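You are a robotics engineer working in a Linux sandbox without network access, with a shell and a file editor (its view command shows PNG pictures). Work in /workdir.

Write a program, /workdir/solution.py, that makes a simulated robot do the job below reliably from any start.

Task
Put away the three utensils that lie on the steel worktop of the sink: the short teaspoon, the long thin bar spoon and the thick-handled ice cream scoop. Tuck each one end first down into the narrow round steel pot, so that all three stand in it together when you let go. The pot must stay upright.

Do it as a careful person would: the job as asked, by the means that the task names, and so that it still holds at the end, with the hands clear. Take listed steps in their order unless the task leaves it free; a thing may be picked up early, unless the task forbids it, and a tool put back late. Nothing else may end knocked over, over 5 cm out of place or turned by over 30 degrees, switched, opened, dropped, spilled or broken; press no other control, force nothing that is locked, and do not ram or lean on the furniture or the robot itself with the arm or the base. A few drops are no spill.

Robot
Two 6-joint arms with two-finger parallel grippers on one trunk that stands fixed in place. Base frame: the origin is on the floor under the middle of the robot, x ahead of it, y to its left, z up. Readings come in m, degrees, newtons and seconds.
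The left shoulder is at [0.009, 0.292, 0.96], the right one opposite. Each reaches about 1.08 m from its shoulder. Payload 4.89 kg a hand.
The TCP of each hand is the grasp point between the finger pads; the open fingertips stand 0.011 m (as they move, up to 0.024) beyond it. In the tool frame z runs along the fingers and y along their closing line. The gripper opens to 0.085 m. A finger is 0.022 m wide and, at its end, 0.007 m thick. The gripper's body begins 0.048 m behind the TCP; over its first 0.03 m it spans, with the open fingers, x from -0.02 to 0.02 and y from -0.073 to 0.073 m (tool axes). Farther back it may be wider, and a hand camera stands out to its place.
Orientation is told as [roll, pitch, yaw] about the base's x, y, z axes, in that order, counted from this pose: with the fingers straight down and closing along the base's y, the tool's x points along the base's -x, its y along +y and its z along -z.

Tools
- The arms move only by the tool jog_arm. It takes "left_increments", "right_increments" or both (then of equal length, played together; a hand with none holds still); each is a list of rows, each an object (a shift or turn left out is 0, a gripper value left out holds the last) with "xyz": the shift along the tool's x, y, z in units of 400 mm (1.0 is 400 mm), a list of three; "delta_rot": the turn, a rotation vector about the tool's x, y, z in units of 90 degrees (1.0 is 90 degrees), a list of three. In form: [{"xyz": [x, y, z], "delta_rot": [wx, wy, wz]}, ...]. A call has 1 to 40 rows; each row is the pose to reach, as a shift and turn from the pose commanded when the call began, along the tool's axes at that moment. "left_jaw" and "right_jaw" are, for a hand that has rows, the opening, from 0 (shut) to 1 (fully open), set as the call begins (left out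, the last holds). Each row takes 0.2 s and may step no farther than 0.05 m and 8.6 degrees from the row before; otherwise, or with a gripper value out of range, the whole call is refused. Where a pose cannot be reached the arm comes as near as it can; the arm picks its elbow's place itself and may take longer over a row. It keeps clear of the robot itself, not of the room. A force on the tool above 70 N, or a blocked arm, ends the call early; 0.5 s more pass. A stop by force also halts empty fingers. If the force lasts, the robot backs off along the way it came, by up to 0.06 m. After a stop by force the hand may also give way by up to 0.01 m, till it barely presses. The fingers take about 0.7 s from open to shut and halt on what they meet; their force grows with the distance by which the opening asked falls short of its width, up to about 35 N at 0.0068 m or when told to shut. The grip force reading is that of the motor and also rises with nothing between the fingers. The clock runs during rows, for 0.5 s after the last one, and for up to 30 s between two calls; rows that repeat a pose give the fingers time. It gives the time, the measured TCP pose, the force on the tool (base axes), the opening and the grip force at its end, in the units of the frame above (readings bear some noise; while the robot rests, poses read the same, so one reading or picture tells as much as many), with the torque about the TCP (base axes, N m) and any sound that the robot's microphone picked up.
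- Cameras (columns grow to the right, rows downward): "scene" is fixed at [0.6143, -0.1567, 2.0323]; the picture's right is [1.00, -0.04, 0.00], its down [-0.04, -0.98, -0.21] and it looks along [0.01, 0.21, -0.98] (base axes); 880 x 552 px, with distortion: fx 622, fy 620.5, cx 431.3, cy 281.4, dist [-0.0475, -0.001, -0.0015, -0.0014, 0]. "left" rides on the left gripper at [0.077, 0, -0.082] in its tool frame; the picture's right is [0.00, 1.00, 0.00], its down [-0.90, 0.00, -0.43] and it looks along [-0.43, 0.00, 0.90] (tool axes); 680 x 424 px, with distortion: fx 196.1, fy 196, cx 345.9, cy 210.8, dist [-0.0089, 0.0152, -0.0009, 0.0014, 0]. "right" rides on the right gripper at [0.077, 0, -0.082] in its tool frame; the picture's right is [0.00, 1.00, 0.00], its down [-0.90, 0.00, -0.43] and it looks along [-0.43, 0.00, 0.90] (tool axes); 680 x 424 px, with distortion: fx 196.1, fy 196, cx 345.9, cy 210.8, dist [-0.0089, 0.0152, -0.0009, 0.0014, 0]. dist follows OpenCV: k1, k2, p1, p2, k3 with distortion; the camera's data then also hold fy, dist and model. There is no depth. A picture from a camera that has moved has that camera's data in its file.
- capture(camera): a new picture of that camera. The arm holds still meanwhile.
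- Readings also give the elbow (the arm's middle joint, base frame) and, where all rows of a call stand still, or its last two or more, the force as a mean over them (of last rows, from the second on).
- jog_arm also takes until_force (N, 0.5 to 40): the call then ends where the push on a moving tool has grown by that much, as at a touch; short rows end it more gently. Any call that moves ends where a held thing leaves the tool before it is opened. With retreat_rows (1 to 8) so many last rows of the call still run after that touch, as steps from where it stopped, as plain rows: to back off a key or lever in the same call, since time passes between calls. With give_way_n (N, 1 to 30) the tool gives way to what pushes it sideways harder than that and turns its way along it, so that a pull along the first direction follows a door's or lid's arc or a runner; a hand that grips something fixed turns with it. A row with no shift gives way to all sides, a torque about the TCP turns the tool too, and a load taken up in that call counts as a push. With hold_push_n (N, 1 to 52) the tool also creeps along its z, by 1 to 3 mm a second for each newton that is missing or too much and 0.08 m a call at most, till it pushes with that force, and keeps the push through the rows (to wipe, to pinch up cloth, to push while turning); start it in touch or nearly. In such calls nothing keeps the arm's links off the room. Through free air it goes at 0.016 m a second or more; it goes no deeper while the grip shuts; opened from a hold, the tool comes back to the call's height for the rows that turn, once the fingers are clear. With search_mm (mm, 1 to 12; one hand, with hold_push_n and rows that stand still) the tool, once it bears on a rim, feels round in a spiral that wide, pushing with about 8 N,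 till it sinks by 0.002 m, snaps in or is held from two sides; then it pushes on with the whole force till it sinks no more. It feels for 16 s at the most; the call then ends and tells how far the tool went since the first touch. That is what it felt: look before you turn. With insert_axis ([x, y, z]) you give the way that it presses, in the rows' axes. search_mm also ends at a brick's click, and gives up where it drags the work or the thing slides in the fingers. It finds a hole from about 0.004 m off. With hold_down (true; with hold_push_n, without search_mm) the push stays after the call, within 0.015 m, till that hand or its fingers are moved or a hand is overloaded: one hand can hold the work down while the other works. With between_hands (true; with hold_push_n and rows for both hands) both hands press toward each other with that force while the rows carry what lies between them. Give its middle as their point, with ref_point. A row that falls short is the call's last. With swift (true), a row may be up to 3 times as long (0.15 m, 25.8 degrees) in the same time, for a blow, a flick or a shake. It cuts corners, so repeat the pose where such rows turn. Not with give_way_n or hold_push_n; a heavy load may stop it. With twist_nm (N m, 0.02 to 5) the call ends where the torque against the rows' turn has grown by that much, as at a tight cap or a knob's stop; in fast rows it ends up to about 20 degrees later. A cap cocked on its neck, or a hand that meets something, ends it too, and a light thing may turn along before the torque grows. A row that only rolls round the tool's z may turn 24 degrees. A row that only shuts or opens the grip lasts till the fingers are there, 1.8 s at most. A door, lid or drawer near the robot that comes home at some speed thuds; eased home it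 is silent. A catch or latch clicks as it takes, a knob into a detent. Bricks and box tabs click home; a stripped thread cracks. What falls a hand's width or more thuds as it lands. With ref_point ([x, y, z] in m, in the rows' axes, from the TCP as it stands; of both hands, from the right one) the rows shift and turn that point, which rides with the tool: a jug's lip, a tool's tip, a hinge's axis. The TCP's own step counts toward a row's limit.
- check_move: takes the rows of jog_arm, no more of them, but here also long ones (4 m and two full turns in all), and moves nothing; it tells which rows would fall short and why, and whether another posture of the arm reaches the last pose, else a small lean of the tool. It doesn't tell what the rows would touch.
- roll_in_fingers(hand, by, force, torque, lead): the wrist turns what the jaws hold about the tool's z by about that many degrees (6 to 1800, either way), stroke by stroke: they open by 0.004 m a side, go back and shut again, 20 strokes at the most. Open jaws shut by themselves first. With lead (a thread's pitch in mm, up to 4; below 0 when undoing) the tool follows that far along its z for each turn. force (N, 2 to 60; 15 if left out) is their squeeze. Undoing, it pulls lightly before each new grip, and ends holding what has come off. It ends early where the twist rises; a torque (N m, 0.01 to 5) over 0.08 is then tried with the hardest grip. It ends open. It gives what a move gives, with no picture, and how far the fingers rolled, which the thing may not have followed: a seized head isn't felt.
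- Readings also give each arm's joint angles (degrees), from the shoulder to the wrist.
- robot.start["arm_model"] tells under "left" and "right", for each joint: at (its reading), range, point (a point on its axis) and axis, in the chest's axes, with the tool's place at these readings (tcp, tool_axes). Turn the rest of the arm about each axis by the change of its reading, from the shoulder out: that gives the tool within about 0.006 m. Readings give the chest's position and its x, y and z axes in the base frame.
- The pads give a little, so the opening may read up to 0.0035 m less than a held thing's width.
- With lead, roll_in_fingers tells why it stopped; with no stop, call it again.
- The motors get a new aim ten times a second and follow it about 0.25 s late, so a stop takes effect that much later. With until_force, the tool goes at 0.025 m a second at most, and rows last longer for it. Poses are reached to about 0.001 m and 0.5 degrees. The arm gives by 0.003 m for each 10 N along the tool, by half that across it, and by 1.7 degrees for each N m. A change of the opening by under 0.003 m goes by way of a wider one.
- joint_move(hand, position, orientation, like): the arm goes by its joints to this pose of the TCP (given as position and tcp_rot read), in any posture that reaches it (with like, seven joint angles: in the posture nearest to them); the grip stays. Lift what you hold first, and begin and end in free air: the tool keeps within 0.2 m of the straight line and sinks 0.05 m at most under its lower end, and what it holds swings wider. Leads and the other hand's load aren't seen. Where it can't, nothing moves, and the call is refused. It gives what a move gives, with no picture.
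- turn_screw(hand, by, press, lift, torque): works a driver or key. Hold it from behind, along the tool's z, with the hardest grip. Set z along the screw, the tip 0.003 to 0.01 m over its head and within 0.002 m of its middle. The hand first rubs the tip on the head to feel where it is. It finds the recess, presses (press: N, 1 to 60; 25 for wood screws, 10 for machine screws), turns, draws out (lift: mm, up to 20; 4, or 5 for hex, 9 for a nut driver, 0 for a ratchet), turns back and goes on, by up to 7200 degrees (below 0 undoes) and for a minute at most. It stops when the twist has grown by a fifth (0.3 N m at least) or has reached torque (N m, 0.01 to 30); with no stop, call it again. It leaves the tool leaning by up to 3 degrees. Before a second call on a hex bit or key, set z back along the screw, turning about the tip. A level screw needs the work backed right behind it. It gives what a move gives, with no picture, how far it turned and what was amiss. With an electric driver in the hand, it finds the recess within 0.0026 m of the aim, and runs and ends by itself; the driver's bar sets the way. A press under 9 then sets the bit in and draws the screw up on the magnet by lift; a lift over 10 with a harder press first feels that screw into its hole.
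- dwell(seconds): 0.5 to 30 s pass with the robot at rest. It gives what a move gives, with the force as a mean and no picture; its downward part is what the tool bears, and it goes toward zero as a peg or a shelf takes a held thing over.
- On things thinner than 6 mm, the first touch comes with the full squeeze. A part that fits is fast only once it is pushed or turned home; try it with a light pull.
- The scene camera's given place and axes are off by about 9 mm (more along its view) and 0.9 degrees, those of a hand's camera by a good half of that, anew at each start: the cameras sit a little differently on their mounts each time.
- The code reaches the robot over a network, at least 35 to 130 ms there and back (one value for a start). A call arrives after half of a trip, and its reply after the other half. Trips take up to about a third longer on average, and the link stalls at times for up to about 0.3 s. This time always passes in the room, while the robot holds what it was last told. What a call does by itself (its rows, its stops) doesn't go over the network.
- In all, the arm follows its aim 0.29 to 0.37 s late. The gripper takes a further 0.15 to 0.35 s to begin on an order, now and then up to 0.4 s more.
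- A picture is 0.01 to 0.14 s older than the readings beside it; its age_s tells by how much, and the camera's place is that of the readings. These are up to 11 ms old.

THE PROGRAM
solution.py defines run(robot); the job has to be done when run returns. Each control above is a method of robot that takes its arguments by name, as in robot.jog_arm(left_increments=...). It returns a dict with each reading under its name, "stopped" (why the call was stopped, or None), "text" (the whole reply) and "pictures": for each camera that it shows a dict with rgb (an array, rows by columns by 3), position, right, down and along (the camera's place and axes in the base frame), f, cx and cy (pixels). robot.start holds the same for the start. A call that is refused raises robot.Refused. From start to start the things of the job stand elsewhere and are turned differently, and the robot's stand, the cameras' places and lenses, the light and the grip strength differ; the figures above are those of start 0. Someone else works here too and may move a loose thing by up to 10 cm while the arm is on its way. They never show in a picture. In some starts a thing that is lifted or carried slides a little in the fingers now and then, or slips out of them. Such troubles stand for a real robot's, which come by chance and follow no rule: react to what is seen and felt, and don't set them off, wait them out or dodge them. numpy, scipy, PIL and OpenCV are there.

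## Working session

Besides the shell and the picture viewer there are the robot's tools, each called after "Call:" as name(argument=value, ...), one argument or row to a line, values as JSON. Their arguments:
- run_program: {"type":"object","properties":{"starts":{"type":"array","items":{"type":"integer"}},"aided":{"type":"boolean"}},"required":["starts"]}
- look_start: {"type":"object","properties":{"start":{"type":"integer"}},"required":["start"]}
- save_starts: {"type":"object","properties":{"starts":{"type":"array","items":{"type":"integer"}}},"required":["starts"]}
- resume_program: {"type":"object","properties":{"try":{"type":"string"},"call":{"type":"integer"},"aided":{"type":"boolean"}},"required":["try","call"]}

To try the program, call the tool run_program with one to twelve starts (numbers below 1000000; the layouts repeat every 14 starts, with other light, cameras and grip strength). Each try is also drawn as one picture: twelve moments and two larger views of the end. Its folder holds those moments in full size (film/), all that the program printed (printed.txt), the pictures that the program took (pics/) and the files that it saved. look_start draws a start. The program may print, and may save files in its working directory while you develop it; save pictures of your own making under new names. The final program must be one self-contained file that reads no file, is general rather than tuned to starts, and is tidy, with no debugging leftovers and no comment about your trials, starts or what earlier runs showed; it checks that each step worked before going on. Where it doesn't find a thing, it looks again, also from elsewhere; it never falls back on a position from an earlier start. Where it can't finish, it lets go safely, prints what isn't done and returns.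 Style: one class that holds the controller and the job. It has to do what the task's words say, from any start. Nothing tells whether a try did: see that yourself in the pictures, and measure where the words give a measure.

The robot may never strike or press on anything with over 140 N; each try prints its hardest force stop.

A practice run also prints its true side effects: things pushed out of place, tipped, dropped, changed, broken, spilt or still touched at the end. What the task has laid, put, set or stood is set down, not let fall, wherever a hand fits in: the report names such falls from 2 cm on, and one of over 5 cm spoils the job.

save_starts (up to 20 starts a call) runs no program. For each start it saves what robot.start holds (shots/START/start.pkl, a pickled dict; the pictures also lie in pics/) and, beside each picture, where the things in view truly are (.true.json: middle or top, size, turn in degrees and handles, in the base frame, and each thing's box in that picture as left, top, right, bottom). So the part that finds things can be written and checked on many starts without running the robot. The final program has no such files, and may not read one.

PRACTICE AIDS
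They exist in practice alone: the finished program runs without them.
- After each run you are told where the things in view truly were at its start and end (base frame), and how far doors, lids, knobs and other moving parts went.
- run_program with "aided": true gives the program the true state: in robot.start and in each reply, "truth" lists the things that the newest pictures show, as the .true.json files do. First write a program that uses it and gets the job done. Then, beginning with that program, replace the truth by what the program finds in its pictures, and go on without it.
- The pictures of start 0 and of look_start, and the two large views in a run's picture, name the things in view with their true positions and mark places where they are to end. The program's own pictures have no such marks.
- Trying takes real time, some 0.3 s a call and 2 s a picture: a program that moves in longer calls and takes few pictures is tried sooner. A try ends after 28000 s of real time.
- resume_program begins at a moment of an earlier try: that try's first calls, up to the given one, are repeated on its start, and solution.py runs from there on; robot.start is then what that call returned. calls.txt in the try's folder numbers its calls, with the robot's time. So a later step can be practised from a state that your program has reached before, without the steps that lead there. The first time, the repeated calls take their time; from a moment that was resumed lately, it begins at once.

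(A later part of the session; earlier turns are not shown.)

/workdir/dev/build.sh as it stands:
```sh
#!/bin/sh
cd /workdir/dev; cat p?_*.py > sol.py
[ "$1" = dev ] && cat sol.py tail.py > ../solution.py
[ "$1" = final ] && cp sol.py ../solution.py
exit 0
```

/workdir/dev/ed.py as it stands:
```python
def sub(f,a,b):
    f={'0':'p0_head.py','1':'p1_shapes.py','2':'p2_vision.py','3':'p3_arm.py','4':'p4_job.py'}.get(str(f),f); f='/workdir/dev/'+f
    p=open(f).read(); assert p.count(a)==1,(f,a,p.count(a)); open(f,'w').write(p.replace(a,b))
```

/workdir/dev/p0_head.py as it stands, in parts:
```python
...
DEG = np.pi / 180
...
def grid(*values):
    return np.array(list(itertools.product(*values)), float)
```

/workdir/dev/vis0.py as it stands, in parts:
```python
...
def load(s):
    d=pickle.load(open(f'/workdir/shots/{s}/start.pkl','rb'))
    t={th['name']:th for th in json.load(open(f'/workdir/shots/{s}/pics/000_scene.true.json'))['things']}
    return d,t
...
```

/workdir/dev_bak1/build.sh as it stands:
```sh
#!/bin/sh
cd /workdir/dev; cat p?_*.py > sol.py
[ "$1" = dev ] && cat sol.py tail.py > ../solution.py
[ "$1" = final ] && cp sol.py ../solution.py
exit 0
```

```bash
cd /workdir/dev; sed -n 331,620p p4_job.py; cat tail.py
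```

```text
        earlier = [place(view.pose) for view in self.pot_views]
        for _ in range(4):
            if all(item.shown for item in self.contents()):
                break
            self.look_at(self.pot, place(self.pot.pose), earlier)
            if len(self.pot_views) > 1:
                for item in self.contents():
                    self.track_standing(item)
        for item in self.contents():
            if not item.shown:
                stray = Record(**{**vars(item), "state": "missing", "pose": laid_flat(self.where(item))})
                with suppress(LookupError):
                    self.find(stray, NEAR, 4)
                    if stray.score > SURE:
                        vars(item).update(vars(stray))
                item.error = min(item.error, NEAR)
        self.pot_checked = True

    # ------------------------------------------------------------ picking up and laying down

    def holds_that_fit(self, item):
        """The hands and holds with which a utensil could go into the pot, and a cost of each."""
        room, costs, fitting = self.room(without=item), {}, []
        for hand, hold in itertools.product(HANDS, holds_for_pot(item.shape)):
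            if (hand, hold.kind) not in costs:
                costs[hand, hold.kind] = plan_insertion(self.arms[hand], item.shape, hold.tool, hold.width, room).cost
            fitting.append((costs[hand, hold.kind] + hold.cost, hand, hold))
        return [choice for choice in fitting if choice[0] < np.inf]

    def hold_costs(self, item, choices, poses):
        """The cost of picking a utensil up by each of the choices from each of the poses."""
        room = self.room(without=item)
        return np.array([cost + item.tried_holds.count((hand, hold.kind))
                         + grasp_cost(self.arms[hand], poses @ hold.tool, hold.width, room) for cost, hand, hold in choices])

    def resting_places(self, item):
        """Free poses for a utensil within the part of the worktop that is known to bear things, and a cost of each."""
        low, high = (limit(self.supported + [place(self.pot.pose)], 0) for limit in (np.min, np.max))
        poses = lying(*self.rng.uniform([low[0], low[1], 0], [high[0] + 0.1, high[1], 2 * np.pi], (2500, 3)).T)
        balls = carry(poses, item.shape.balls)
        free = clearance(balls, item.shape.radii, self.room(without=item), False)
        inside = np.min([balls[..., 0] - low[0] - 0.03, balls[..., 1] - low[1], high[1] - balls[..., 1]], (0, 2))
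        cost = lack(free, 0.06, 0.02) + lack(inside, 0.04, 0.025) + 5 * flat_distance(place(poses), place(self.where(item)))
        best = [i for i in np.argsort(cost)[:500] if free[i] > 0.01]
        return poses[best], cost[best]

    def fetch(self, item):
        """Picks a utensil up for the pot or, if it lies badly for that, moves it to where it lies well."""
        self.find(item, NEAR)
        choices = self.holds_that_fit(item)
        if not choices:
            self.pot_touched()
            raise RuntimeError(f"no way into the pot for the {item.shape.name}")
        direct, detour = self.hold_costs(item, choices, item.pose[None])[:, 0], 6
        if direct.min() > min(choice[0] for choice in choices) + detour:
            poses, onward = self.resting_places(item)
            onward += self.hold_costs(item, choices, poses).min(0)
            others = [(hold.cost, hand, hold) for hand in HANDS for hold in holds_for_shifting(item.shape)]
            here = self.hold_costs(item, others, item.pose[None])[:, 0]
            best = np.argsort(here)[:12]
            totals = here[best] + (self.hold_costs(item, [others[i] for i in best], poses) + onward).min(1)
            if totals.min() + detour < direct.min():
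                self.pick_up(item, *others[best[totals.argmin()]][1:])
                self.lay_down(poses, onward)
                return
        if direct.min() == np.inf:
            item.error = ROUGH
            raise RuntimeError(f"the {item.shape.name} cannot be got at")
        self.pick_up(item, *choices[direct.argmin()][1:])

    def pick_up(self, item, hand, hold):
        item.tried_holds.append((hand, hold.kind))
        self.park(OTHER[hand])
        opening = hold.width + PLAY
        self.travel(hand, item.pose @ hold.tool @ pose(-0.07 * EZ), opening + 0.02)
        for back in (0.07, 0.03):
            before = item.pose
            self.observe(hand, item, place(item.pose))
            grasp = item.pose @ hold.tool
            if not item.shown:
                item.state, item.error = "missing", np.inf
                raise RuntimeError(f"the {item.shape.name} is not where it was")
            if (flat_distance(place(grasp), place(before @ hold.tool)) > back / 3 or item.error > NEAR
                    or grasp_cost(self.arms[hand], grasp, hold.width, self.room(hand, item)) == np.inf):
                raise RuntimeError(f"the {item.shape.name} lies otherwise than planned for")
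            if back > 0.03:
                self.shift(hand, grasp @ pose(-0.03 * EZ), gap=opening)
        if not (self.reach_worktop(hand, grasp, opening) and self.close_on(item, hand, hold)):
            self.set_fingers(hand, opening)
            self.shift(hand, grasp @ pose(-0.06 * EZ))
            item.failed_places.append(carry(item.pose, item.shape.ends))
            item.state, item.error = "missing", np.inf
            raise RuntimeError(f"the fingers did not get the {item.shape.name}")
        self.shift(hand, pose(0.04 * EZ) @ self.tool(hand), 0.01)

    def reach_worktop(self, hand, grasp, opening):
        """Feels for the worktop with the open fingers and stops just off it; tells if nothing was in the way."""
        depth = (lowest_corner(grasp, opening) - WORKTOP + 0.002) / -grasp[2, 2]
        if (self.shift(hand, grasp @ pose(-0.012 * EZ), 0.005, touch=3)
                or self.shift(hand, grasp @ pose(depth * EZ), 0.002, touch=3)):
            height = lowest_corner(self.tool(hand), opening) - WORKTOP
            if height > 0.004:
                return False
            grasp = pose(height * EZ) @ grasp
        for _ in range(3):
            self.shift(hand, grasp, 0.003)
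            if abs(self.tool(hand)[2, 3] - grasp[2, 3]) < 0.0005:
                break
        return True

    def close_on(self, item, hand, hold):
        """Shuts the fingers and makes the utensil the load, if they hold it at the place that was meant."""
        self.set_fingers(hand, 0)
        if abs(self.gap(hand) - hold.width) > 0.0015 + 0.15 * hold.width:
            return False
        item.pose = item.taken = np.linalg.inv(self.tool(hand)) @ laid_flat(self.tool(hand) @ np.linalg.inv(hold.tool))
        item.state, item.error, item.hand, item.width, item.balks = "held", 0, hand, self.gap(hand), 0
        self.load = item
        return True

    def unload(self, in_pot):
        """Notes that the load is out of the hand, in the pot or on the worktop, and returns it."""
        item, self.load, self.snags = self.load, None, []
        T, height = self.where(item), self.foot(item)[2] - WORKTOP - POT_FLOOR - item.shape.radii[0]
        item.error, item.shown = ROUGH, False
        if in_pot:
            item.state, item.pose = "standing", np.linalg.inv(self.pot.pose) @ pose(-height * EZ) @ T
            self.pot_touched()
        else:
            item.state, item.pose = "lying", laid_flat(T)
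        return item

    def lose_load(self):
        foot = self.foot(self.load)
        if max(foot[2], self.tool(self.load.hand)[2, 3]) > WORKTOP + POT_HEIGHT:
            self.pot_touched()
        item = self.unload(flat_distance(foot, place(self.pot.pose)) < POT_RADIUS + 0.01 and foot[2] > WORKTOP + 0.003
                           and self.where(self.load)[2, 0] > 0.7)
        if item.state == "lying":
            item.state, item.error = "missing", np.inf
        self.set_fingers(item.hand, item.width + PLAY)
        raise RuntimeError(f"the {item.shape.name} slipped out")

    def lay_down(self, poses, costs):
        """Lays the load on the worktop at the best of these poses."""
        item, hand = self.load, self.load.hand
        self.park(OTHER[hand])
        arm, tools = self.arms[hand], poses @ np.linalg.inv(item.taken)
        costs = costs + grasp_cost(arm, tools, item.width, self.room(hand)) + 0.3 * joint_travel(arm, self.tool(hand), tools)
        for goal in tools[np.argsort(costs)[:min(8, np.isfinite(costs).sum())]]:
            if legs := self.route(hand, pose(0.045 * EZ) @ goal):
                break
        else:
            raise RuntimeError(f"no place to lay the {item.shape.name} down")
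        self.follow(hand, legs)
        if not self.shift(hand, pose(0.008 * EZ) @ goal, 0.005, touch=3):
            self.shift(hand, pose(-0.003 * EZ) @ goal, 0.002, touch=3)
        item.pose = item.taken
        self.unload(False).error = 0.01
        self.set_fingers(hand, item.width + PLAY)
        self.shift(hand, self.tool(hand) @ pose(-0.06 * EZ), 0.008)

    # ------------------------------------------------------------ into the pot

    def plan_way_in(self, guess=None):
        """The load's way into the pot, near to guess if that will do, with its tool poses from the floor up."""
        item, room = self.load, self.room(self.load.hand)
        room.balls += [(room.pot + snag[None], np.array([0.004])) for snag in self.snags]
        grasp = np.linalg.inv(item.pose)
        plan = plan_insertion(self.arms[item.hand], item.shape, grasp, item.width, room, guess)
        if plan.cost == np.inf:
            if guess is not None:
                return self.plan_way_in()
            raise RuntimeError(f"no way into the pot for the {item.shape.name} as it is held")
        way = way_into_pot(item.shape, room.pot, plan.values[None])[:, 0]
        plan.tools, plan.feet = way @ grasp, carry(way, item.shape.ends)[:, 0] - room.pot
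        return plan

    def wait_near(self, tool, reach, room):
        """Brings the load to within reach of a tool pose, where it has room even if it has swung in the fingers."""
        hand, across = self.load.hand, np.linspace(-1, 1, 9)
        shares = grid(across, across, across[4:])
        T, load = pose(reach * shares) @ tool, self.load_balls(hand, SWAY)
        free, slack = free_space(self.arms[hand], T, self.load.width, room, load)
        cost = (lack(free, 0.02, 0.005) + lack(slack, 5 * DEG, 2 * DEG) + 4 * np.linalg.norm(shares, axis=1)
                + lack(carry(T, load[0])[..., 0].mean(1), 0.68, 0.04))
        self.travel(hand, T[cost.argmin()])

    def stand_back(self):
        """Takes the load out of the way of a view into the pot."""
        hand = self.load.hand
        room = self.room(hand)
        room.posts.append((room.pot, 0.1, np.inf))
        self.wait_near(self.tool(hand), 0.2, room)

    def line_up(self, plan):
        """Brings the load's foot just over the mouth while the free hand watches, and returns the plan from there."""
        item, earlier = self.load, []
        item.shown = False
        for _ in range(7):
            if not item.shown:
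                mouth = place(self.pot.pose) + (POT_HEIGHT + 0.025) * EZ
                if len(earlier) == 3 or not self.go_to_see(mouth, earlier, plan.tools):
                    break
            self.track_load()
            if item.shown:
                miss = self.foot(item) - place(self.pot.pose) - plan.feet[-2]
                if np.linalg.norm(miss) < 0.006:
                    plan.tools = pose(place(self.tool(item.hand)) - miss - place(plan.tools[-2])) @ plan.tools
                    return plan
                plan = self.plan_way_in(plan.values)
                self.travel(item.hand, plan.tools[-2], sway=0)
        self.pot_touched()
        raise RuntimeError(f"the {item.shape.name} was not seen in line with the pot")

    def stand_in_pot(self):
        item, hand = self.load, self.load.hand
        item.balks += 1
        self.park(OTHER[hand])
        plan = self.plan_way_in()
        self.wait_near(plan.tools[-1], 0.08, self.room(hand))
        plan = self.line_up(plan)
        entry, end = plan.tools[4], plan.tools[0]
        if item.shape.sink == 0:
            end = pose(-0.004 * EZ) @ end
        self.shift(hand, plan.tools[-2])
        met = (self.shift(hand, entry, 0.004, touch=2.5) or self.shift(hand, straight(end, entry)([0.1])[0], 0.003, touch=2.5)
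               or self.shift(hand, end, 0.0015, touch=2.5))
        if met and self.foot(item)[2] - WORKTOP > min(plan.feet[0, 2] + 0.012 * item.balks + 0.005, 0.05):
            self.snags.append(self.foot(item) - place(self.pot.pose) - 0.005 * EZ)
            self.pot_touched()
            if self.tool(hand)[2, 3] < entry[2, 3]:
                self.shift(hand, entry, 0.005)
            self.shift(hand, plan.tools[-1], 0.008)
            raise RuntimeError(f"the {item.shape.name} caught on the way in")
        self.unload(True)
        for gap in np.linspace(item.width, item.shape.release, 7 if item.shape.sink else 2)[1:]:
            self.set_fingers(hand, gap)
        self.shift(hand, self.tool(hand) @ pose(-0.06 * EZ), 0.008)

    # ------------------------------------------------------------ the whole

    def put_away(self, item):
        """Goes on step by step, whatever comes between, until a utensil stands in the pot or cannot be found."""
        for _ in range(STEPS):
            try:
                if not self.pot_checked:
                    self.check_pot()
                elif item.state == "standing":
                    return
                elif not self.load:
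                    self.fetch(item)
                elif self.load is item and item.balks < 3:
                    self.stand_in_pot()
                else:
                    self.lay_down(*self.resting_places(self.load))
            except LookupError as trouble:
                print(trouble)
                return
            except (RuntimeError, self.robot.Refused) as trouble:
                print(trouble)

    def finish(self):
        """Lays down what is still in a hand, takes the hands away and tells what is not done."""
        for _ in range(4):
            try:
                if self.load:
                    self.lay_down(*self.resting_places(self.load))
                for hand in sorted(HANDS, key=lambda _: self.rng.random()):
                    self.park(hand)
                break
            except (RuntimeError, self.robot.Refused) as trouble:
                print(trouble)
        for item in self.utensils:
            if item.state != "standing":
                print(f"Not done: the {item.shape.name} is not in the pot.")
            elif not (item.shown and self.pot_checked):
                print(f"Not confirmed: the {item.shape.name} was let go in the pot, but could not be seen there.")

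    def run(self):
        self.take_stock()
        for item in 2 * self.utensils:
            self.put_away(item)
        self.finish()


def run(robot):
    Job(robot).run()


# ================= development tail (not part of the final program)
import pickle, time, traceback
np.set_printoptions(precision=4, suppress=True, linewidth=220)
_S = Record(truth={}, n=0, m=0, job=None, scores=[], log=True)
_H = {'p': .05, 't': .007, 'i': .013, 'b': .0035}

def _truth(r, merge=False):
    t = r.get('truth')
    if t:
        t = t['things'] if isinstance(t, dict) else t
        _S.truth = {**(_S.truth if merge else {}), **{th['name']: th for th in t}}
        if 'steel spoon pot' in _S.truth: _S.truth['pot'] = _S.truth['steel spoon pot']
    return r

class _Robot:
    def __init__(s, r): s.r = r; s.start = r.start; s.Refused = r.Refused; s.calls = 0; s.moved = True; _truth(r.start)
    def jog_arm(s, **k):
        s.calls += 1; s.moved = True
        r = s.r.jog_arm(**k); h = 'left' if 'left_increments' in k else 'right'
        odd = r['stopped'] and 'as much as was asked' not in r['stopped']
        if odd or r.get('sound') or (r['stopped'] and k.get('until_force') != 3):
            print(f"    [{s.calls}] t={r['time']} {h} rows {len(k[h+'_increments'])} pos {r[h+'_position']} F {r[h+'_force']} gap {r[h+'_finger_gap']} :: {(r['stopped'] or '')[:110 if odd else 30]} {r.get('sound') or ''}")
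        return r
    def capture(s, camera):
        s.calls += 1
        r = _truth(s.r.capture(camera=camera), not s.moved); _S.pic = r['pictures'][camera]; _S.cam = camera; s.moved = False
        return r

def _state(job):
    return dict(items={v.shape.name: {a: b for a, b in vars(v).items() if a != 'shape'} for v in job.items}, hand=None,
                load=job.load.shape.name if job.load else None, mounts=dict(job.mounts), checked=job.pot_checked,
                now={k: v for k, v in job.now.items() if k not in ('pictures', 'truth', 'arm_model')})

def _off(k, T, th):
    """error of the centre (mm) and of the axis (deg)"""
    c = carry(T, np.array([[0, 0, _H[k[0]]]]))[0]; s = f"d{np.round((c - th['centre']) * 1000).astype(int).tolist()}".replace(' ', '')
    if k != 'pot' and th.get('handles'):
        a = unit(np.subtract(th['centre'], th['handles'][0])); s += f" a{np.degrees(np.arccos(np.clip(a @ T[:3, 0], -1, 1))):.0f}"
    return s

def _report(job):
    out = []
    for it in job.items:
        k = it.shape.name
        if it.pose is None or not it.shown: continue
        T = job.where(it); s = f"{k[0]}:{it.state[0]}"
        if _S.truth.get(k): s += ' ' + _off(k, T, _S.truth[k])
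        if it.state == 'lying': s += f" e{it.error * 1000:.0f}"
        if it.state == 'standing': s += f" az{np.degrees(azimuth(T[:3, 0])):.0f} el{np.degrees(np.arcsin(T[2, 0])):.0f}"
        out.append(s)
    return ' | '.join(out)

def _wrap(name, before=None, after=None):
    f = getattr(Job, name)
    def g(self, *a, **k):
        if before: before(self, *a, **k)
        r = f(self, *a, **k)
        if after: after(self, r, *a, **k)
        return r
    setattr(Job, name, g)

def _png(im): return cv2.imencode('.png', np.asarray(im))[1]
def _pre_obs(self, *a, **k): _S.before = pickle.dumps(_state(self)); _S.scores = []
def _post_obs(self, r, hand, sought=None, spot=None):
    if _S.log:
        pickle.dump(dict(pic={**_S.pic, 'rgb': _png(_S.pic['rgb'])}, cam=_S.cam, truth=_S.truth, before=pickle.loads(_S.before), after=_state(self),
                         sought=sought.shape.name if sought else None, spot=spot), open(f'obs{_S.n:03d}.pkl', 'wb'))
    print(f"  obs{_S.n:03d} [{self.robot.calls}] t={self.now['time']} {hand} {_report(self)}  {' '.join(_S.scores)}"); _S.n += 1
_wrap('observe', _pre_obs, _post_obs)
_wrap('note', lambda self, v, it, fits, anywhere: fits and _S.scores.append(f"{it.shape.name[0]}{fits[0].score:.2f}" + (f"/{max(f.score for f in fits[1:]):.2f}" if len(fits) > 1 else '')))
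def _logged(name):
    f = globals()[name]
    def g(views, thing, *a):
        r = f(views, thing, *a); th = _S.truth.get(thing.name)
        vs = [{**{k: getattr(v, k) for k in ('pose', 'focal', 'centre', 'dist', 'pot')}, 'rgb': _png(v.rgb), 'clear': _png(v.clear.astype(np.uint8))} for v in views]
        if _S.log: pickle.dump(dict(kind=name, views=vs, name=thing.name, args=a, result=vars(r), truth=_S.truth), open(f'fit{_S.m:03d}.pkl', 'wb'))
        extra = str(np.round(r.values * [1000, 1000, 1000, 57.3, 57.3, 57.3]).astype(int).tolist()) + (' taken ' + _off(thing.name, a[0], th) if th else '') if name == 'fit_held' else ''
        print(f"    fit{_S.m:03d} {name[4:]} {thing.name[:3]} {r.score:.2f} {np.round(r.scores, 2).tolist()} {_off(thing.name, r.pose, th) if th else ''} {extra}"); _S.m += 1
        return r
    globals()[name] = g
_logged('fit_held'); _logged('fit_standing')
_wrap('take_stock', None, lambda self, r: print('ready', _report(self), _S.scores[-4:]))
_wrap('pick_up', lambda self, it, hand, hold: print('PICK', it.shape.name, hand, hold.kind, f'cost {hold.cost:.1f} t={self.now["time"]}'), lambda self, r, it, *a: print('  width', it.width))
_wrap('check_pot', None, lambda self, r: print('CHECKED', _report(self), 'truth pot', _S.truth.get('pot', {}).get('centre')))
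_wrap('lay_down', lambda self, *a: print('LAY DOWN'))
_wrap('unload', lambda self, s: print('UNLOAD in pot' if s else 'UNLOAD', f'[{self.robot.calls}] foot', np.round((self.foot(self.load) - place(self.pot.pose)) * 1000)))
def _post_plan(self, plan, *a):
    al = (plan.tools[0] @ self.load.pose @ self.load.shape.spine)[:3, 0]; z = plan.tools[0][:3, 2]
    print(f"  plan cost {plan.cost:.1f} lean {np.degrees(np.arccos(al[2])):.0f} dir {np.degrees(azimuth(al)):.0f} tool az {np.degrees(azimuth(z)):.0f} el {np.degrees(np.arcsin(-z[2])):.0f} v {np.round(plan.values[:6] * 1000).astype(int).tolist()} foot z {plan.feet[0, 2]:.3f}")
_wrap('plan_way_in', None, _post_plan)

def run(robot):
    t0 = time.process_time()
    job = Job(_Robot(robot))
    try: job.run()
    except Exception: print(traceback.format_exc())
    print('END t', job.now['time'], 'cpu', round(time.process_time() - t0), {v.shape.name: v.state for v in job.items})
```

```bash
cd /workdir/dev; cat fe.py ob.py fake.py pr.sh tr.py ed.py
```

```text
# evaluate held / standing fits on logs:  fe.py held|standing RUNPREFIX...
from ob import *
import multiprocessing as mp, json, os
cv2.setNumThreads(1)
H={'t':.007,'i':.013,'b':.0035}
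T0={t['name']:t for t in json.load(open('/workdir/shots/0/pics/000_scene.true.json'))['things']}
LOCAL={}
for k in SH:
    if k!='pot':
        t=T0[k]; Ti=np.linalg.inv(lying(*t['centre'][:2],t['yaw']*DEG)); LOCAL[k]=carry(Ti,np.array([t['centre'],t['handles'][0]]))
def foot_err(k,T,th):
    c,h=carry(T,LOCAL[k]); L=-SH[k].ends[0,0]
    f=lambda c,h:np.array(c)+L*unit(np.subtract(h,c))
    return (f(c,h)-f(th['centre'],th['handles'][0]))*1000,(c-th['centre'])*1000
def one(f):
    d=load_fit(f); k=d['name']; th=d['truth'].get(k)
    if d['kind']!='fit_'+MODE or not th or k[0] not in os.environ.get('K','ibt'): return None
    a=d['args']
    if MODE=='standing' and len(a)==1: return None
    r=getattr(sol,d['kind'])(d['views'],SH[k],*a); e,c=foot_err(k,r.pose,th)
    out=dict(f=f[14:].replace('_start','.').replace('/fit',':')[:-4],k=k[0],score=r.score,scores=r.scores,e=e,c=c,v=r.values)
    if MODE=='held':
        out['t']=foot_err(k,a[0],th)[0]; pe=(d['views'][0].pot-d['truth']['pot']['centre'])*[1000,1000,0]; out['e']=e-pe; out['t']=out['t']-pe
    return out
MODE=sys.argv[1]
if __name__=='__main__':
    files=sorted(sum((glob.glob(f'/workdir/runs/{a}*/fit*.pkl') for a in sys.argv[2:]),[]))
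    with mp.Pool(2) as p: R=[r for r in p.map(one,files,1) if r]
    I=lambda v:str(np.round(v).astype(int).tolist()).replace(' ','')
    for k in 'ibt':
        r=[x for x in R if x['k']==k]
        if not r: continue
        if os.environ.get('V'):
            for x in r: print(x['f'],k,f"{x['score']:.2f}",x['scores'],'foot',I(x['e']),*(('taken',I(x['t']),I(x['v']*[1000,1000,1000,57.3,57.3,57.3])) if MODE=='held' else ('centre',I(x['c']),I(x['v']*[57.3,57.3,57.3,1000,1000,1000]))))
        g=lambda n:np.array([x[n] for x in r]); P=lambda v:np.percentile(v,[0,10,50,90,100])
        print(k,len(r),'score',P(g('score')),'foot xy',P(np.linalg.norm(g('e')[:,:2],axis=1))[2:],'z',P(np.abs(g('e')[:,2]))[2:],*(('taken xy',P(np.linalg.norm(g('t')[:,:2],axis=1))[2:]) if MODE=='held' else ('centre',P(np.linalg.norm(g('c'),axis=1))[2:])))
import sys,glob,pickle; sys.path.insert(0,'/workdir/dev')
from sol import *
import sol
np.set_printoptions(precision=2,suppress=True,linewidth=200)
SH={t.name:t for t in (POT,)+UTENSILS}
COL=dict(zip(SH,((0,255,0),(0,255,255),(0,0,255),(255,0,255))))
S0=pickle.load(open('/workdir/shots/0/start.pkl','rb'))
def folder(run):
    r,_,s=str(run).partition('.')
    return glob.glob(f'/workdir/runs/{int(r):03d}_start{s or "*"}')[0]
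def load_obs(run,n=None,which='before'):
    f=run if n is None else f'{folder(run)}/obs{int(n):03d}.pkl'
    d=pickle.load(open(f,'rb')); d['pic']['rgb']=cv2.imdecode(d['pic']['rgb'],1)
    job=Job.__new__(Job); s=d[which]
    job.now=s['now']; job.arms={h:read_arm(S0,h) for h in HANDS}; job.mounts=s['mounts']
    job.items=[Record(shape=t,**s['items'][t.name]) for t in (POT,)+UTENSILS]; job.pot,*job.utensils=job.items
    job.by={i.shape.name:i for i in job.items}
    job.load=job.by[s['load']] if s['load'] else None; job.pot_views=[]; job.pot_checked=s.get('checked',True); job.snags=[]
    job.spots=grid(np.arange(0.6,1.25,0.01),np.arange(-0.6,0.8,0.01),[WORKTOP])[None]; job.orange=np.zeros(job.spots.shape[:2])
    job.robot=Record(capture=lambda camera:dict(pictures={camera:d['pic']})); job.rng=np.random.default_rng(0)
    return job,d
def load_fit(run,n=None):
    d=pickle.load(open(run if n is None else f'{folder(run)}/fit{int(n):03d}.pkl','rb')); vs=[]
    for v in d['views']:
        rgb=cv2.imdecode(v['rgb'],1); e=edge_field(rgb,0.8)
        vs.append(Record(**{**v,'rgb':rgb,'clear':cv2.imdecode(v['clear'],0).astype(np.float32)},edges=e,soft_edges=cv2.GaussianBlur(e,(0,0),1.5)))
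    d['views']=vs; return d
def count(run): return len(glob.glob(f'{folder(run)}/obs*.pkl'))
def overlay(im,view,thing,T,k,col,o=(0,0)):
    for a,b in (project(view,contour(thing,T[None],place(view.pose)))[0]-o+0.5)*k-0.5:
        m=(a+b)/2
        if np.abs(m).max()<1e4: cv2.circle(im,tuple(np.rint(m*16).astype(int).tolist()),16,col,-1,cv2.LINE_AA,4)
def base(v,k,around=None,size=None,gamma=0.7,mask=True):
    rgb=(255*(v.rgb[...,::-1]/255)**gamma); x=y=0
    if mask: rgb=rgb+(1-v.clear[...,None])*[35,0,0]
    rgb=rgb.clip(0,255).astype(np.uint8)
    if around is not None:
        c=project(v,around); x=int(np.clip(c[0]-size[0]/2,0,rgb.shape[1]-size[0])); y=int(np.clip(c[1]-size[1]/2,0,rgb.shape[0]-size[1])); rgb=rgb[y:y+size[1],x:x+size[0]]
    return cv2.resize(rgb,None,fx=k,fy=k,interpolation=cv2.INTER_CUBIC),np.array([x,y])
def shot(job,d,k=2,around=None,size=(200,150)):
    v=job.view(d['cam']); im,o=base(v,k,around,size)
    for it in job.items:
        if it.pose is not None: overlay(im,v,it.shape,job.where(it),k,COL[it.shape.name] if it.shown else (255,128,0),o)
    return im
def sheet(ims,cols,name='/workdir/m0.png'):
    while len(ims)%cols: ims.append(np.zeros_like(ims[0]))
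    cv2.imwrite(name,np.vstack([np.hstack(ims[i:i+cols]) for i in range(0,len(ims),cols)]))
def label(im,s): im=im.copy(); cv2.putText(im,s,(5,20),0,0.6,(255,255,255),2); return im
if __name__=='__main__':
    mode=sys.argv[1]; ims=[]
    for a in sys.argv[2:]:
        run,n=a.split(':')
        if mode=='fit':
            d=load_fit(run,n); T=d['result']['pose']; th=SH[d['name']]
            for v in d['views']:
                im,o=base(v,2,np.array(d['truth']['pot']['centre'])+0.07*EZ if d['kind']=='fit_standing' else place(T),(200,200)); overlay(im,v,th,T,2,COL[d['name']],o); ims.append(label(im,a))
            continue
        job,d=load_obs(run,n,'after'); tool=job.tool(d['cam'])
        im=shot(job,d,2,place(job.pot.pose)+0.11*EZ,(200,200)) if mode=='pot' else shot(job,d,2,place(tool)+tool[:3,0]*0.03,(200,400)) if mode=='hand' else shot(job,d,1)
        ims.append(label(im,a))
    sheet(ims,min(len(ims),2 if mode=='full' else 4))
import sys,time,os; sys.path[:0]=['/workdir/dev','/workdir']
os.chdir('/tmp')
import solution as S
from solution import *
from vis0 import load
class Fake:
    class Refused(Exception): pass
    def __init__(s,start):
        s.start,s.t=load(start); s.now={k:v for k,v in s.start.items() if k!='pictures'}
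        s.arms={h:read_arm(s.start,h) for h in HANDS}; s.job=None; s.minz=9
    def jog_arm(s,**k):
        h='left' if 'left_increments' in k else 'right'; rows=k[h+'_increments']; assert 1<=len(rows)<=40
        T0=s.job.tool(h); Ts=np.stack([T0]+[T0@pose(np.array(r.get('xyz',[0,0,0]))*0.4)@turned(np.array(r.get('delta_rot',[0,0,0]))*90*DEG) for r in rows])
        assert np.linalg.norm(np.diff(place(Ts),axis=0),axis=1).max()<0.05
        assert Rotation.from_matrix(np.swapaxes(Ts[:-1,:3,:3],1,2)@Ts[1:,:3,:3]).magnitude().max()<8.6*DEG
        q,sl=joints_for(s.arms[h],Ts); 
        if sl.min()<-5*DEG: print('   !!! slack',sl.min()/DEG)
        n=dict(s.now); n['stopped']=None; n['text']=''; n['time']=round(n['time']+0.2*len(rows)+0.6,1)
        n[h+'_position']=place(Ts[-1]).round(4).tolist(); n[h+'_tcp_rot']=Rotation.from_matrix(Ts[-1,:3,:3]@FINGERS_DOWN).as_euler('xyz',degrees=True).round(1).tolist()
        n[h+'_joint angles']=np.insert(q[-1]/DEG,2,0).tolist()
        if h+'_jaw' in k: n[h+'_finger_gap']=k[h+'_jaw']*0.085 if k[h+'_jaw']>0 else s.width
        s.now=n; return n
    def capture(s,camera): return dict(pictures=s.start['pictures'])
rng=np.random.default_rng(1)
def observe(self,hand,sought=None,spot=None):
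    eye=place(self.tool(hand)@pose(HAND_CAMERA))
    for it in self.items:
        k=it.shape.name
        if it.state in('lying','missing'):
            it.shown=True
            t=fake.t['steel spoon pot' if k=='pot' else k]
            if k not in fake.fixed: it.pose=lying(t['centre'][0],t['centre'][1],0 if k=='pot' else np.radians(t['yaw'])); fake.fixed.add(k)
            it.state='lying'; d=eye-place(it.pose); it.error=min(it.error,0.012*(d@d)/d[2])
    if sought is self.pot:
        d=eye-place(self.pot.pose)-0.1*EZ
        if V: print(f'      look {hand} dist {np.linalg.norm(d):.2f} el {np.degrees(np.arcsin(unit(d)[2])):.0f} az {np.degrees(azimuth(d)):.0f} err {self.pot.error:.4f}')
    if sought is self.pot and not self.pot_checked:
        self.pot_views.append(Record(pose=pose(eye)))
def track_standing(self,it):
        for it in [it]:
            if it.error:   # settle
                th=it.shape; T=self.where(it); a=azimuth((T@th.spine)[:3,0])+rng.normal(0,0.2); pot=place(self.pot.pose); rest=[o for o in self.contents() if o is not it]
                foot0=self.foot(it)-pot
                sk,da=grid(np.arange(-80,81,5)*DEG,np.arange(-60,61,5)*DEG).T
                foot=pot-(POT_BORE-th.radii[0])*heading(a+da+sk)+(POT_FLOOR+th.radii[0])*EZ; stem=pot+(POT_BORE-min(th.radii[14],0.008))*heading(a+da)+POT_HEIGHT*EZ
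                P=standing(th,foot,stem-foot,T[:3,2]); room=Record(posts=[],pot=None,balls=[(carry(self.where(o),o.shape.balls),o.shape.radii) for o in rest])
                c=sk**2+da**2+flat_distance(foot-pot,foot0)*30+100*(clearance(carry(P,th.balls),th.radii,room,False)<0)
                it.pose=np.linalg.inv(self.pot.pose)@P[c.argmin()]; it.error=0
            it.shown=True
Job.observe=observe; Job.track_standing=track_standing
Job.track=lambda *a:None
def track_load(self): self.observe(OTHER[self.load.hand],self.pot); self.load.shown=True
Job.track_load=track_load
pu=Job.pick_up
def pick_up(self,item,hand,hold): fake.width=hold.width; return pu(self,item,hand,hold)
Job.pick_up=pick_up
fo=Job.follow
def follow(self,hand,legs,gap=None):
    t=self.now['time']
    if legs:
        T=np.concatenate([l(np.linspace(0,1,30)) for l in legs]); f=free_space(self.arms[hand],T,gap or self.gap(hand),self.room(hand),self.load_balls(hand,0))[0]
    fo(self,hand,legs,gap)
    if V: print(f'   travel {hand} legs {len(legs)} {self.now["time"]-t:.1f}s free {f[0]:.3f} {f.min():.3f} {f[-1]:.3f} zmax {T[:,2,3].max():.2f} xmin {T[:,0,3].min():.2f} to',place(T[-1]),'z',T[-1,:3,2].round(2))
Job.follow=follow
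S._Robot.jog_arm=lambda s,**k:s.r.jog_arm(**k)
V=os.environ.get('V'); cv2.setNumThreads(1)
for st in map(int,sys.argv[1:]):
    print('=== start',st); t0=time.process_time()
    fake=Fake(st); fake.fixed=set(); job=Job(S._Robot(fake)); fake.job=job
    job.run(); print('END',job.now['time'],[v.state[0] for v in job.items],'cpu',round(time.process_time()-t0))
#!/bin/sh
# compact print: drops the repeated standing reports in obs lines
sed -E '/^  obs/ s/(\| )?[ibt]:s d\[[^]]*\] a[0-9]+ az-?[0-9]+ el[0-9]+ ?//g; /^  obs/ s/(\| )?[ibt]:s az-?[0-9]+ el[0-9]+ ?//g' /workdir/runs/$(printf %03d ${1%.*})_start${1#*.}/printed.txt | cut -c1-210
from ob import *
last={}
for n in range(count(sys.argv[1])):
    d=pickle.load(open(f'{folder(sys.argv[1])}/obs{n:03d}.pkl','rb'))
    for k in sys.argv[2:]:
        t=[v for kk,v in d['truth'].items() if kk[0]==k]
        if t:
            s=f"{t[0]['centre']} tilt {t[0]['tilt']} yaw {t[0]['yaw']}"
            if last.get(k)!=s: print(n,d['after']['now']['time'],k,s)
            last[k]=s
def sub(f,a,b):
    f={'0':'p0_head.py','1':'p1_shapes.py','2':'p2_vision.py','3':'p3_arm.py','4':'p4_job.py'}.get(str(f),f); f='/workdir/dev/'+f
    p=open(f).read(); assert p.count(a)==1,(f,a,p.count(a)); open(f,'w').write(p.replace(a,b))
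```

```bash
cd /workdir/dev; python - <<'E'
from ed import sub
sub(2,'''    tries = grid(np.arange(0, 360, 5) * DEG, np.arange(-100, 101, 20) * DEG, np.arange(0, 360, 40) * DEG, [0], propped, propped[:2])
''','''    tries = grid(np.arange(0, 360, 6) * DEG, np.arange(-100, 101, 25) * DEG, np.arange(0, 360, 45) * DEG,
                 [0], propped, propped[:2])
''')
E
./build.sh dev; time V=1 python fe.py standing 011; time python fake.py 0 3 2>&1 | tail -40
```

```text
011.0:002 i 0.68 [0.69 0.56] foot [0,2,0] centre [1,1,0] [332,-14,4,-2,0,2]
011.0:005 i 0.60 [0.62 0.48] foot [8,2,-2] centre [-2,2,2] [330,-27,189,4,5,-1]
011.0:009 i 0.60 [0.5  0.59] foot [4,2,0] centre [-5,0,3] [328,-25,191,3,4,1]
011.1:003 i 0.63 [0.63 0.55] foot [-1,1,-3] centre [-5,-3,1] [28,0,180,1,4,-1]
011.1:009 i 0.52 [0.4  0.55] foot [1,3,1] centre [2,3,0] [32,-2,14,-1,-3,2]
011.1:014 i 0.65 [0.66 0.49] foot [5,26,-6] centre [-6,4,2] [45,-90,161,3,4,-5]
011.1:020 i 0.62 [0.44 0.42 0.65] foot [0,1,-2] centre [-1,-3,0] [27,3,5,0,1,0]
011.1:022 i 0.71 [0.41 0.44 0.77 0.48] foot [1,20,-5] centre [-7,2,2] [44,-68,161,3,6,-3]
011.1:024 i 0.59 [0.44 0.45 0.57 0.54 0.35] foot [0,2,-3] centre [-1,-3,-1] [26,1,0,0,-1,-1]
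011.1:026 i 0.56 [0.45 0.4  0.55 0.5  0.29 0.46] foot [-1,0,-1] centre [-1,-3,-1] [27,4,5,-1,-2,0]
011.12:003 i 0.64 [0.6  0.61] foot [0,-2,-1] centre [0,-1,-1] [21,-5,-1,0,-3,1]
011.12:009 i 0.60 [0.5 0.6] foot [4,3,-3] centre [-3,-3,2] [18,-8,195,3,6,-1]
011.12:013 i 0.52 [0.58 0.39] foot [2,1,-3] centre [-5,-4,2] [20,-10,195,2,6,-2]
011.3:002 i 0.63 [0.65 0.53] foot [-4,-1,1] centre [-3,0,0] [343,11,6,-2,-1,1]
011.3:005 i 0.59 [0.5  0.59] foot [4,1,-1] centre [-2,-1,3] [338,10,196,2,5,0]
011.3:009 i 0.45 [0.46 0.33] foot [0,-2,-1] centre [-6,0,2] [348,2,180,0,7,0]
011.3:012 i 0.49 [0.48 0.37 0.41] foot [4,1,-2] centre [-6,2,3] [346,-2,174,3,8,-1]
011.3:015 i 0.51 [0.47 0.38 0.46 0.4 ] foot [5,-1,-2] centre [-6,1,3] [344,3,175,5,8,-2]
011.3:018 i 0.50 [0.46 0.38 0.43 0.39 0.41] foot [3,2,-2] centre [-7,2,3] [345,-3,174,2,9,-1]
i 19 score [0.45 0.5  0.6  0.66 0.71] foot xy [ 3.51 10.88 26.09] z [1.89 3.25 6.49] centre [5.09 7.36 8.01]
011.0:006 b 0.67 [0.69 0.6 ] foot [0,-1,2] centre [1,1,2] [283,66,87,1,3,4]
011.0:010 b 0.65 [0.5  0.73] foot [-3,0,3] centre [-2,1,3] [282,64,87,-1,4,4]
011.1:010 b 0.50 [0.42 0.53] foot [-5,-2,4] centre [-1,2,1] [79,-84,172,-3,3,1]
011.1:015 b 0.40 [0.4  0.37] foot [-3,-3,10] centre [4,3,5] [72,-72,58,0,1,10]
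011.1:021 b 0.46 [0.46 0.23 0.55] foot [-5,-2,-1] centre [-5,-7,0] [76,-79,87,0,8,-2]
011.1:023 b 0.37 [0.27 0.24 0.51 0.27] foot [4,4,10] centre [3,0,11] [72,-89,33,5,2,10]
011.1:025 b 0.37 [0.29 0.2  0.51 0.25 0.4 ] foot [-1,0,13] centre [3,0,11] [74,-83,114,4,4,11]
011.1:027 b 0.38 [0.19 0.16 0.54 0.28 0.39 0.47] foot [-2,-1,9] centre [1,-1,8] [74,-79,91,2,4,8]
011.12:010 b 0.55 [0.57 0.47] foot [6,-2,1] centre [2,0,3] [338,76,69,2,0,2]
011.12:014 b 0.59 [0.55 0.58] foot [1,-3,4] centre [1,0,3] [335,76,340,0,2,3]
011.3:006 b 0.56 [0.48 0.59] foot [5,-3,1] centre [3,-2,2] [306,90,85,2,1,1]
011.3:010 b 0.55 [0.55 0.5 ] foot [-2,-2,0] centre [-3,-3,0] [302,84,108,-1,5,1]
011.3:013 b 0.55 [0.46 0.55 0.57] foot [-1,2,2] centre [1,0,1] [311,73,258,6,4,0]
011.3:016 b 0.50 [0.57 0.43 0.45 0.33] foot [-4,-2,1] centre [0,-1,-1] [306,83,268,2,3,-1]
011.3:019 b 0.47 [0.59 0.38 0.46 0.33 0.22] foot [-4,-2,1] centre [0,-1,-1] [306,83,267,2,3,-1]
b 15 score [0.37 0.37 0.5  0.63 0.67] foot xy [4.09 6.16 6.3 ] z [ 2.12  9.79 12.67] centre [ 3.83 10.44 11.48]
011.0:011 t 0.58 [0.4  0.54] foot [-3,0,2] centre [-1,0,2] [247,66,58,2,-4,24]
011.12:015 t 0.59 [0.47 0.44] foot [-4,8,1] centre [0,6,-1] [60,-47,-16,1,9,21]
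011.3:011 t 0.32 [0.22 0.22] foot [-1,-5,4] centre [-5,-4,5] [295,-5,4,1,24,4]
011.3:014 t 0.37 [0.22 0.3  0.14] foot [-1,-4,0] centre [-6,-1,2] [290,4,0,2,27,0]
011.3:017 t 0.32 [ 0.04  0.28  0.15 -0.01] foot [0,-4,0] centre [-5,-1,2] [294,-1,-9,2,26,0]
011.3:020 t 0.33 [ 0.14  0.24  0.13 -0.    0.11] foot [-2,-5,2] centre [-6,-1,4] [286,11,5,2,27,1]
t 6 score [0.32 0.32 0.35 0.59 0.59] foot xy [4.61 7.21 8.57] z [1.19 3.18 4.17] centre [6.12 7.94 8.4 ]
the teaspoon cannot be got at
the teaspoon cannot be got at
the teaspoon cannot be got at
the teaspoon cannot be got at
the teaspoon cannot be got at
the teaspoon cannot be got at
the teaspoon cannot be got at
the teaspoon cannot be got at
the teaspoon cannot be got at
the teaspoon cannot be got at
the teaspoon cannot be got at
the teaspoon cannot be got at
the teaspoon cannot be got at
the teaspoon cannot be got at
the teaspoon cannot be got at
the teaspoon cannot be got at
the teaspoon cannot be got at
the teaspoon cannot be got at
the teaspoon cannot be got at
the teaspoon cannot be got at
the teaspoon cannot be got at
the teaspoon cannot be got at
the teaspoon cannot be got at
the teaspoon cannot be got at
the teaspoon cannot be got at
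the teaspoon cannot be got at
the teaspoon cannot be got at
the teaspoon cannot be got at
the teaspoon cannot be got at
the teaspoon cannot be got at
the teaspoon cannot be got at
the teaspoon cannot be got at
the teaspoon cannot be got at
the teaspoon cannot be got at
the teaspoon cannot be got at
the teaspoon cannot be got at
the teaspoon cannot be got at
the teaspoon cannot be got at
Not done: the teaspoon is not in the pot.
END 189.8 ['l', 's', 's', 'l'] cpu 380
real	1m10.258s
user	2m4.794s
sys	0m10.645s

real	7m21.682s
user	6m45.575s
sys	0m27.533s
```

```bash
cd /workdir/dev; sed -i 's/^V=os.environ.get/S.STEPS=8\nV=os.environ.get/' fake.py; (timeout 200 python fake.py 0 > /tmp/f0.txt 2>&1 &); timeout 200 python fake.py 3 2>&1 | cut -c1-200 | head -60; cat /tmp/f0.txt | cut -c1-200; ./pr.sh 11.3 | grep -v obs | head -80
```

```text
=== start 3
ready p:l e35 | i:l e35 | b:l e35 | t:l e35 ['p0.89/0.42', 'i0.61/0.59', 'b0.70/0.69', 't0.88/0.34']
CHECKED p:l e3 | i:l e8 | b:l e5 | t:l e10 truth pot None
PICK ice cream scoop right (0.028, 4, True) cost 0.0 t=6.2
  width 0.0185
  plan cost 1.0 lean 21 dir -10 tool az -9 el 25 v [-18, 4, 13, -1, 6, 3] foot z 0.016
  plan cost 1.0 lean 21 dir -9 tool az -10 el 25 v [-19, 1, 13, -4, 6, 3] foot z 0.016
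UNLOAD in pot [0] foot [-19.   1.  12.]
CHECKED p:l e4 | i:s az-5 el60 | b:l e2 | t:l e8 truth pot None
PICK bar spoon right (0.055, 0, False) cost 0.0 t=68.0
  width 0.004
  plan cost 1.6 lean 16 dir -0 tool az 58 el 8 v [-15, -24, 12, -24, -2, -19] foot z 0.008
  plan cost 1.5 lean 18 dir -5 tool az 57 el 9 v [-16, -23, 13, -26, -4, -19] foot z 0.008
UNLOAD in pot [0] foot [-16. -23.   4.]
CHECKED p:l e5 | i:s az-5 el60 | b:s az89 el63 | t:l e8 truth pot None
the teaspoon cannot be got at
the teaspoon cannot be got at
the teaspoon cannot be got at
the teaspoon cannot be got at
the teaspoon cannot be got at
the teaspoon cannot be got at
the teaspoon cannot be got at
the teaspoon cannot be got at
the teaspoon cannot be got at
the teaspoon cannot be got at
the teaspoon cannot be got at
the teaspoon cannot be got at
the teaspoon cannot be got at
the teaspoon cannot be got at
the teaspoon cannot be got at
the teaspoon cannot be got at
Not done: the teaspoon is not in the pot.
END 146.6 ['l', 's', 's', 'l'] cpu 153
=== start 0
ready p:l e35 | i:l e35 | b:l e35 | t:l e35 ['p0.84/0.64', 'i0.90/0.50', 'b0.71/0.47', 't0.87/0.57']
CHECKED p:l e3 | i:l e4 | b:l e4 | t:l e13 truth pot None
PICK ice cream scoop right (0.028, 4, True) cost 0.0 t=6.4
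  width 0.0185
  plan cost 1.0 lean 21 dir -28 tool az -30 el 25 v [-18, 6, 10, -8, -2, -6] foot z 0.016
  plan cost 1.0 lean 21 dir -27 tool az -28 el 25 v [-18, 7, 11, -8, -3, -5] foot z 0.016
UNLOAD in pot [0] foot [-18.   7.  12.]
CHECKED p:l e4 | i:s az-23 el60 | b:l e3 | t:l e6 truth pot None
PICK bar spoon right (0.055, 0, False) cost 0.0 t=63.6
  width 0.004
  plan cost 1.7 lean 15 dir -18 tool az 41 el 8 v [-18, -21, 6, -28, -7, -17] foot z 0.008
  plan cost 1.5 lean 16 dir -20 tool az 36 el 9 v [-20, -19, 5, -28, -10, -16] foot z 0.008
UNLOAD in pot [0] foot [-20. -19.   4.]
CHECKED p:l e5 | i:s az-23 el60 | b:s az76 el62 | t:l e5 truth pot None
PICK teaspoon left (0.008, 0, True) cost 0.0 t=121.4
  width 0.006
  plan cost 3.1 lean 19 dir 29 tool az 4 el 22 v [-22, -15, -4, -5, -8, -12] foot z 0.042
  plan cost 3.0 lean 20 dir 28 tool az 2 el 22 v [-23, -15, -4, -5, -10, -10] foot z 0.043
UNLOAD in pot [0] foot [-23. -15.  43.]
CHECKED p:l e5 | i:s az-23 el60 | b:s az76 el62 | t:s az126 el67 truth pot None
END 185.4 ['l', 's', 's', 's'] cpu 51
ready p:l d[-6,-3,0] e35 | i:l d[0,9,0] a2 e35 | b:l d[0,2,-1] a2 e35 | t:l d[-10,0,0] a0 e35 ['p0.89/0.42', 'i0.61/0.59', 'b0.70/0.69', 't0.88/0.34']
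CHECKED p:l d[1,0,0] e3 | i:l d[2,1,0] a0 e8 | b:l d[5,1,-1] a2 e5 | t:l d[4,1,0] a1 e10 truth pot [0.684, 0.081, 0.96]
PICK ice cream scoop right (0.028, 4, True) cost 0.0 t=13.5
  width 0.0181
  plan cost 1.1 lean 20 dir -8 tool az -12 el 24 v [-19, -2, 11, -5, 2, -6] foot z 0.016
    fit000 held ice 0.59 [0.42, 0.68] d[2,0,-2] a1 [-1, 0, 3, 1, 0, 5] taken d[-1,0,0] a2
  plan cost 0.9 lean 22 dir -12 tool az -14 el 27 v [-19, 1, 14, -6, 8, -5] foot z 0.016
    fit001 held ice 0.62 [0.46, 0.68] d[2,-1,-1] a0 [0, 0, 2, 2, 0, 0] taken d[0,0,1] a2
    [27] t=80.0 right rows 11 pos [0.694, 0.0785, 1.0352] F [1.1, -0.2, 0.3] gap 0.0181 :: stopped in row 9 (right hand): 
UNLOAD in pot [27] foot [-17.   1.  16.]
    fit002 standing ice 0.66 [0.66, 0.58] d[-5,0,2] a5 
CHECKED p:l d[-3,0,0] e5 | i:s d[-5,0,2] a5 az-17 el63 truth pot [0.684, 0.081, 0.96]
PICK bar spoon right (0.055, 0, False) cost 0.0 t=96.9
  width 0.004
  plan cost 1.9 lean 15 dir -15 tool az 52 el 6 v [-19, -21, 5, -28, -15, -13] foot z 0.008
    fit003 held bar 0.35 [0.3, 0.41] d[-1,-1,2] a2 [3, 1, -2, 0, 0, 3] taken d[1,0,5] a2
  plan cost 1.7 lean 17 dir -19 tool az 48 el 6 v [-20, -20, 6, -29, -13, -14] foot z 0.008
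    fit004 held bar 0.47 [0.45, 0.45] d[-1,-1,0] a1 [6, 1, -2, 0, 0, 5] taken d[2,-1,5] a1
    [56] t=156.2 right rows 11 pos [0.704, 0.0261, 1.1135] F [-0.2, 0.7, 1.5] gap 0.004 :: stopped in row 9 (right hand): 
UNLOAD in pot [56] foot [-19. -20.   8.]
    fit005 standing ice 0.59 [0.5, 0.59] d[-3,0,3] a5 
    fit006 standing bar 0.47 [0.4, 0.47] d[3,-2,0] a2 
CHECKED p:l d[1,-1,0] e5 | i:s d[-3,0,3] a5 az-17 el63 | b:s d[3,-2,0] a2 az-13 el64 | t:l d[2,-1,0] a3 e8 truth pot [0.684, 0.081, 0.96]
PICK teaspoon left (-0.025, -15, False) cost 0.2 t=172.8
  width 0.0082
LAY DOWN
UNLOAD [76] foot [118.  63.   2.]
PICK teaspoon left (0.008, 0, True) cost 0.0 t=217.9
  width 0.006
  plan cost 3.4 lean 17 dir -76 tool az -46 el 19 v [-5, 27, 0, 10, -1, 17] foot z 0.044
    fit007 held tea 0.68 [0.62, 0.6] d[1,0,-1] a2 [0, 0, 1, 1, 0, -2] taken d[0,1,-1] a2
  plan cost 3.3 lean 18 dir -76 tool az -46 el 21 v [-4, 27, 1, 9, -1, 18] foot z 0.044
    fit008 held tea 0.57 [0.39, 0.6] d[0,-1,-1] a3 [0, 0, 1, 0, 0, 1] taken d[-1,0,-1] a3
UNLOAD in pot [101] foot [-3. 27. 44.]
    fit009 standing ice 0.46 [0.46, 0.34] d[-7,0,2] a7 
    fit010 standing bar 0.44 [0.52, 0.28] d[-4,-3,1] a2 
    fit011 standing tea 0.32 [0.31, 0.02] d[-3,-18,-4] a19 
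    fit012 standing ice 0.47 [0.5, 0.24, 0.46] d[-3,-1,4] a5 
    fit013 standing bar 0.45 [0.55, 0.29, 0.37] d[-3,-1,1] a2 
    fit014 standing tea 0.32 [0.28, -0.07, 0.29] d[9,-3,3] a10 
    fit015 standing ice 0.49 [0.43, 0.37, 0.45, 0.38] d[-8,1,4] a7 
    fit016 standing bar 0.43 [0.52, 0.3, 0.36, 0.33] d[-3,-1,2] a2 
    fit017 standing tea 0.30 [0.3, 0.05, -0.01, 0.02] d[-2,-17,-4] a20 
    fit018 standing ice 0.51 [0.44, 0.39, 0.47, 0.4, 0.4] d[-7,1,3] a8 
    fit019 standing bar 0.42 [0.54, 0.28, 0.33, 0.32, 0.32] d[-3,-1,2] a2 
    fit020 standing tea 0.36 [0.31, 0.0, 0.18, 0.02, 0.0] d[-2,-28,3] a16 
CHECKED p:l d[-1,-1,0] e5 | i:s d[-7,3,3] a8 az-16 el67 | b:s d[-4,0,2] a2 az-13 el64 | t:l d[-101,17,-62] a109 e6 truth pot [0.684, 0.081, 0.96]
PICK teaspoon left (0.008, 28, True) cost 0.6 t=343.8
the teaspoon is not where it was
the teaspoon was not found
the teaspoon was not found
Not done: the teaspoon is not in the pot.
END t 524.1 cpu 141 {'pot': 'lying', 'ice cream scoop': 'standing', 'bar spoon': 'standing', 'teaspoon': 'missing'}
```

```bash
cd /workdir/dev; python - <<'E'
import json,numpy as np
for s in range(14):
    T={t['name']:t for t in json.load(open(f'/workdir/shots/{s}/pics/000_scene.true.json'))['things']}
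    p=np.array(T['steel spoon pot']['centre'][:2])
    out=f"{s:2d} pot {p} "
    for k in('ice cream scoop','bar spoon','teaspoon'):
        t=T[k]; d=np.array(t['centre'][:2])-p
        out+=f"| {k[:3]} d {np.round(d*1000).astype(int)} r {np.linalg.norm(d)*1000:.0f} yaw {t['yaw']:.0f} "
    print(out, [k for k in T if k not in ('ice cream scoop','bar spoon','teaspoon','steel spoon pot')])
E
```

```text
 0 pot [ 0.846 -0.108] | ice d [  28 -157] r 159 yaw -179 | bar d [-108   68] r 128 yaw 104 | tea d [-93 411] r 421 yaw 127  []
 1 pot [0.931 0.297] | ice d [ -56 -348] r 352 yaw 151 | bar d [-279 -168] r 326 yaw -84 | tea d [-219   70] r 230 yaw 149  []
 2 pot [0.841 0.101] | ice d [ -22 -351] r 352 yaw -110 | bar d [-161 -105] r 192 yaw -67 | tea d [-70 160] r 175 yaw 67  []
 3 pot [0.684 0.081] | ice d [  87 -290] r 303 yaw 118 | bar d [ -50 -234] r 239 yaw 98 | tea d [274  97] r 291 yaw 22  []
 4 pot [ 0.897 -0.011] | ice d [-169 -224] r 281 yaw -45 | bar d [-180  255] r 312 yaw 65 | tea d [-47 183] r 189 yaw 107  []
 5 pot [0.792 0.165] | ice d [ -61 -320] r 326 yaw -91 | bar d [-135 -126] r 185 yaw 86 | tea d [-123  144] r 189 yaw -23  []
 6 pot [0.873 0.16 ] | ice d [-124  -47] r 133 yaw -71 | bar d [-41  81] r 91 yaw 179 | tea d [-172  202] r 265 yaw 140  []
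 7 pot [0.95  0.299] | ice d [-267 -351] r 441 yaw 122 | bar d [-268 -104] r 287 yaw 64 | tea d [-203  120] r 236 yaw 39  []
 8 pot [0.764 0.268] | ice d [ 115 -300] r 321 yaw -73 | bar d [ -96 -145] r 174 yaw -87 | tea d [152 111] r 188 yaw -124  []
 9 pot [0.816 0.158] | ice d [  32 -178] r 181 yaw 111 | bar d [-106 -208] r 233 yaw -95 | tea d [-129  176] r 218 yaw -14  []
10 pot [0.906 0.069] | ice d [  53 -103] r 116 yaw 6 | bar d [-182  -69] r 195 yaw -87 | tea d [-89 127] r 155 yaw -81  []
11 pot [0.921 0.066] | ice d [-113 -176] r 209 yaw -109 | bar d [-263  -38] r 266 yaw 94 | tea d [ 15 133] r 134 yaw -119  []
12 pot [0.667 0.118] | ice d [ 125 -379] r 399 yaw -121 | bar d [  -3 -258] r 258 yaw 89 | tea d [ 50 164] r 171 yaw 155  []
13 pot [0.995 0.19 ] | ice d [-120 -168] r 206 yaw -32 | bar d [-298 -165] r 341 yaw 78 | tea d [-334   66] r 340 yaw 63  []
```

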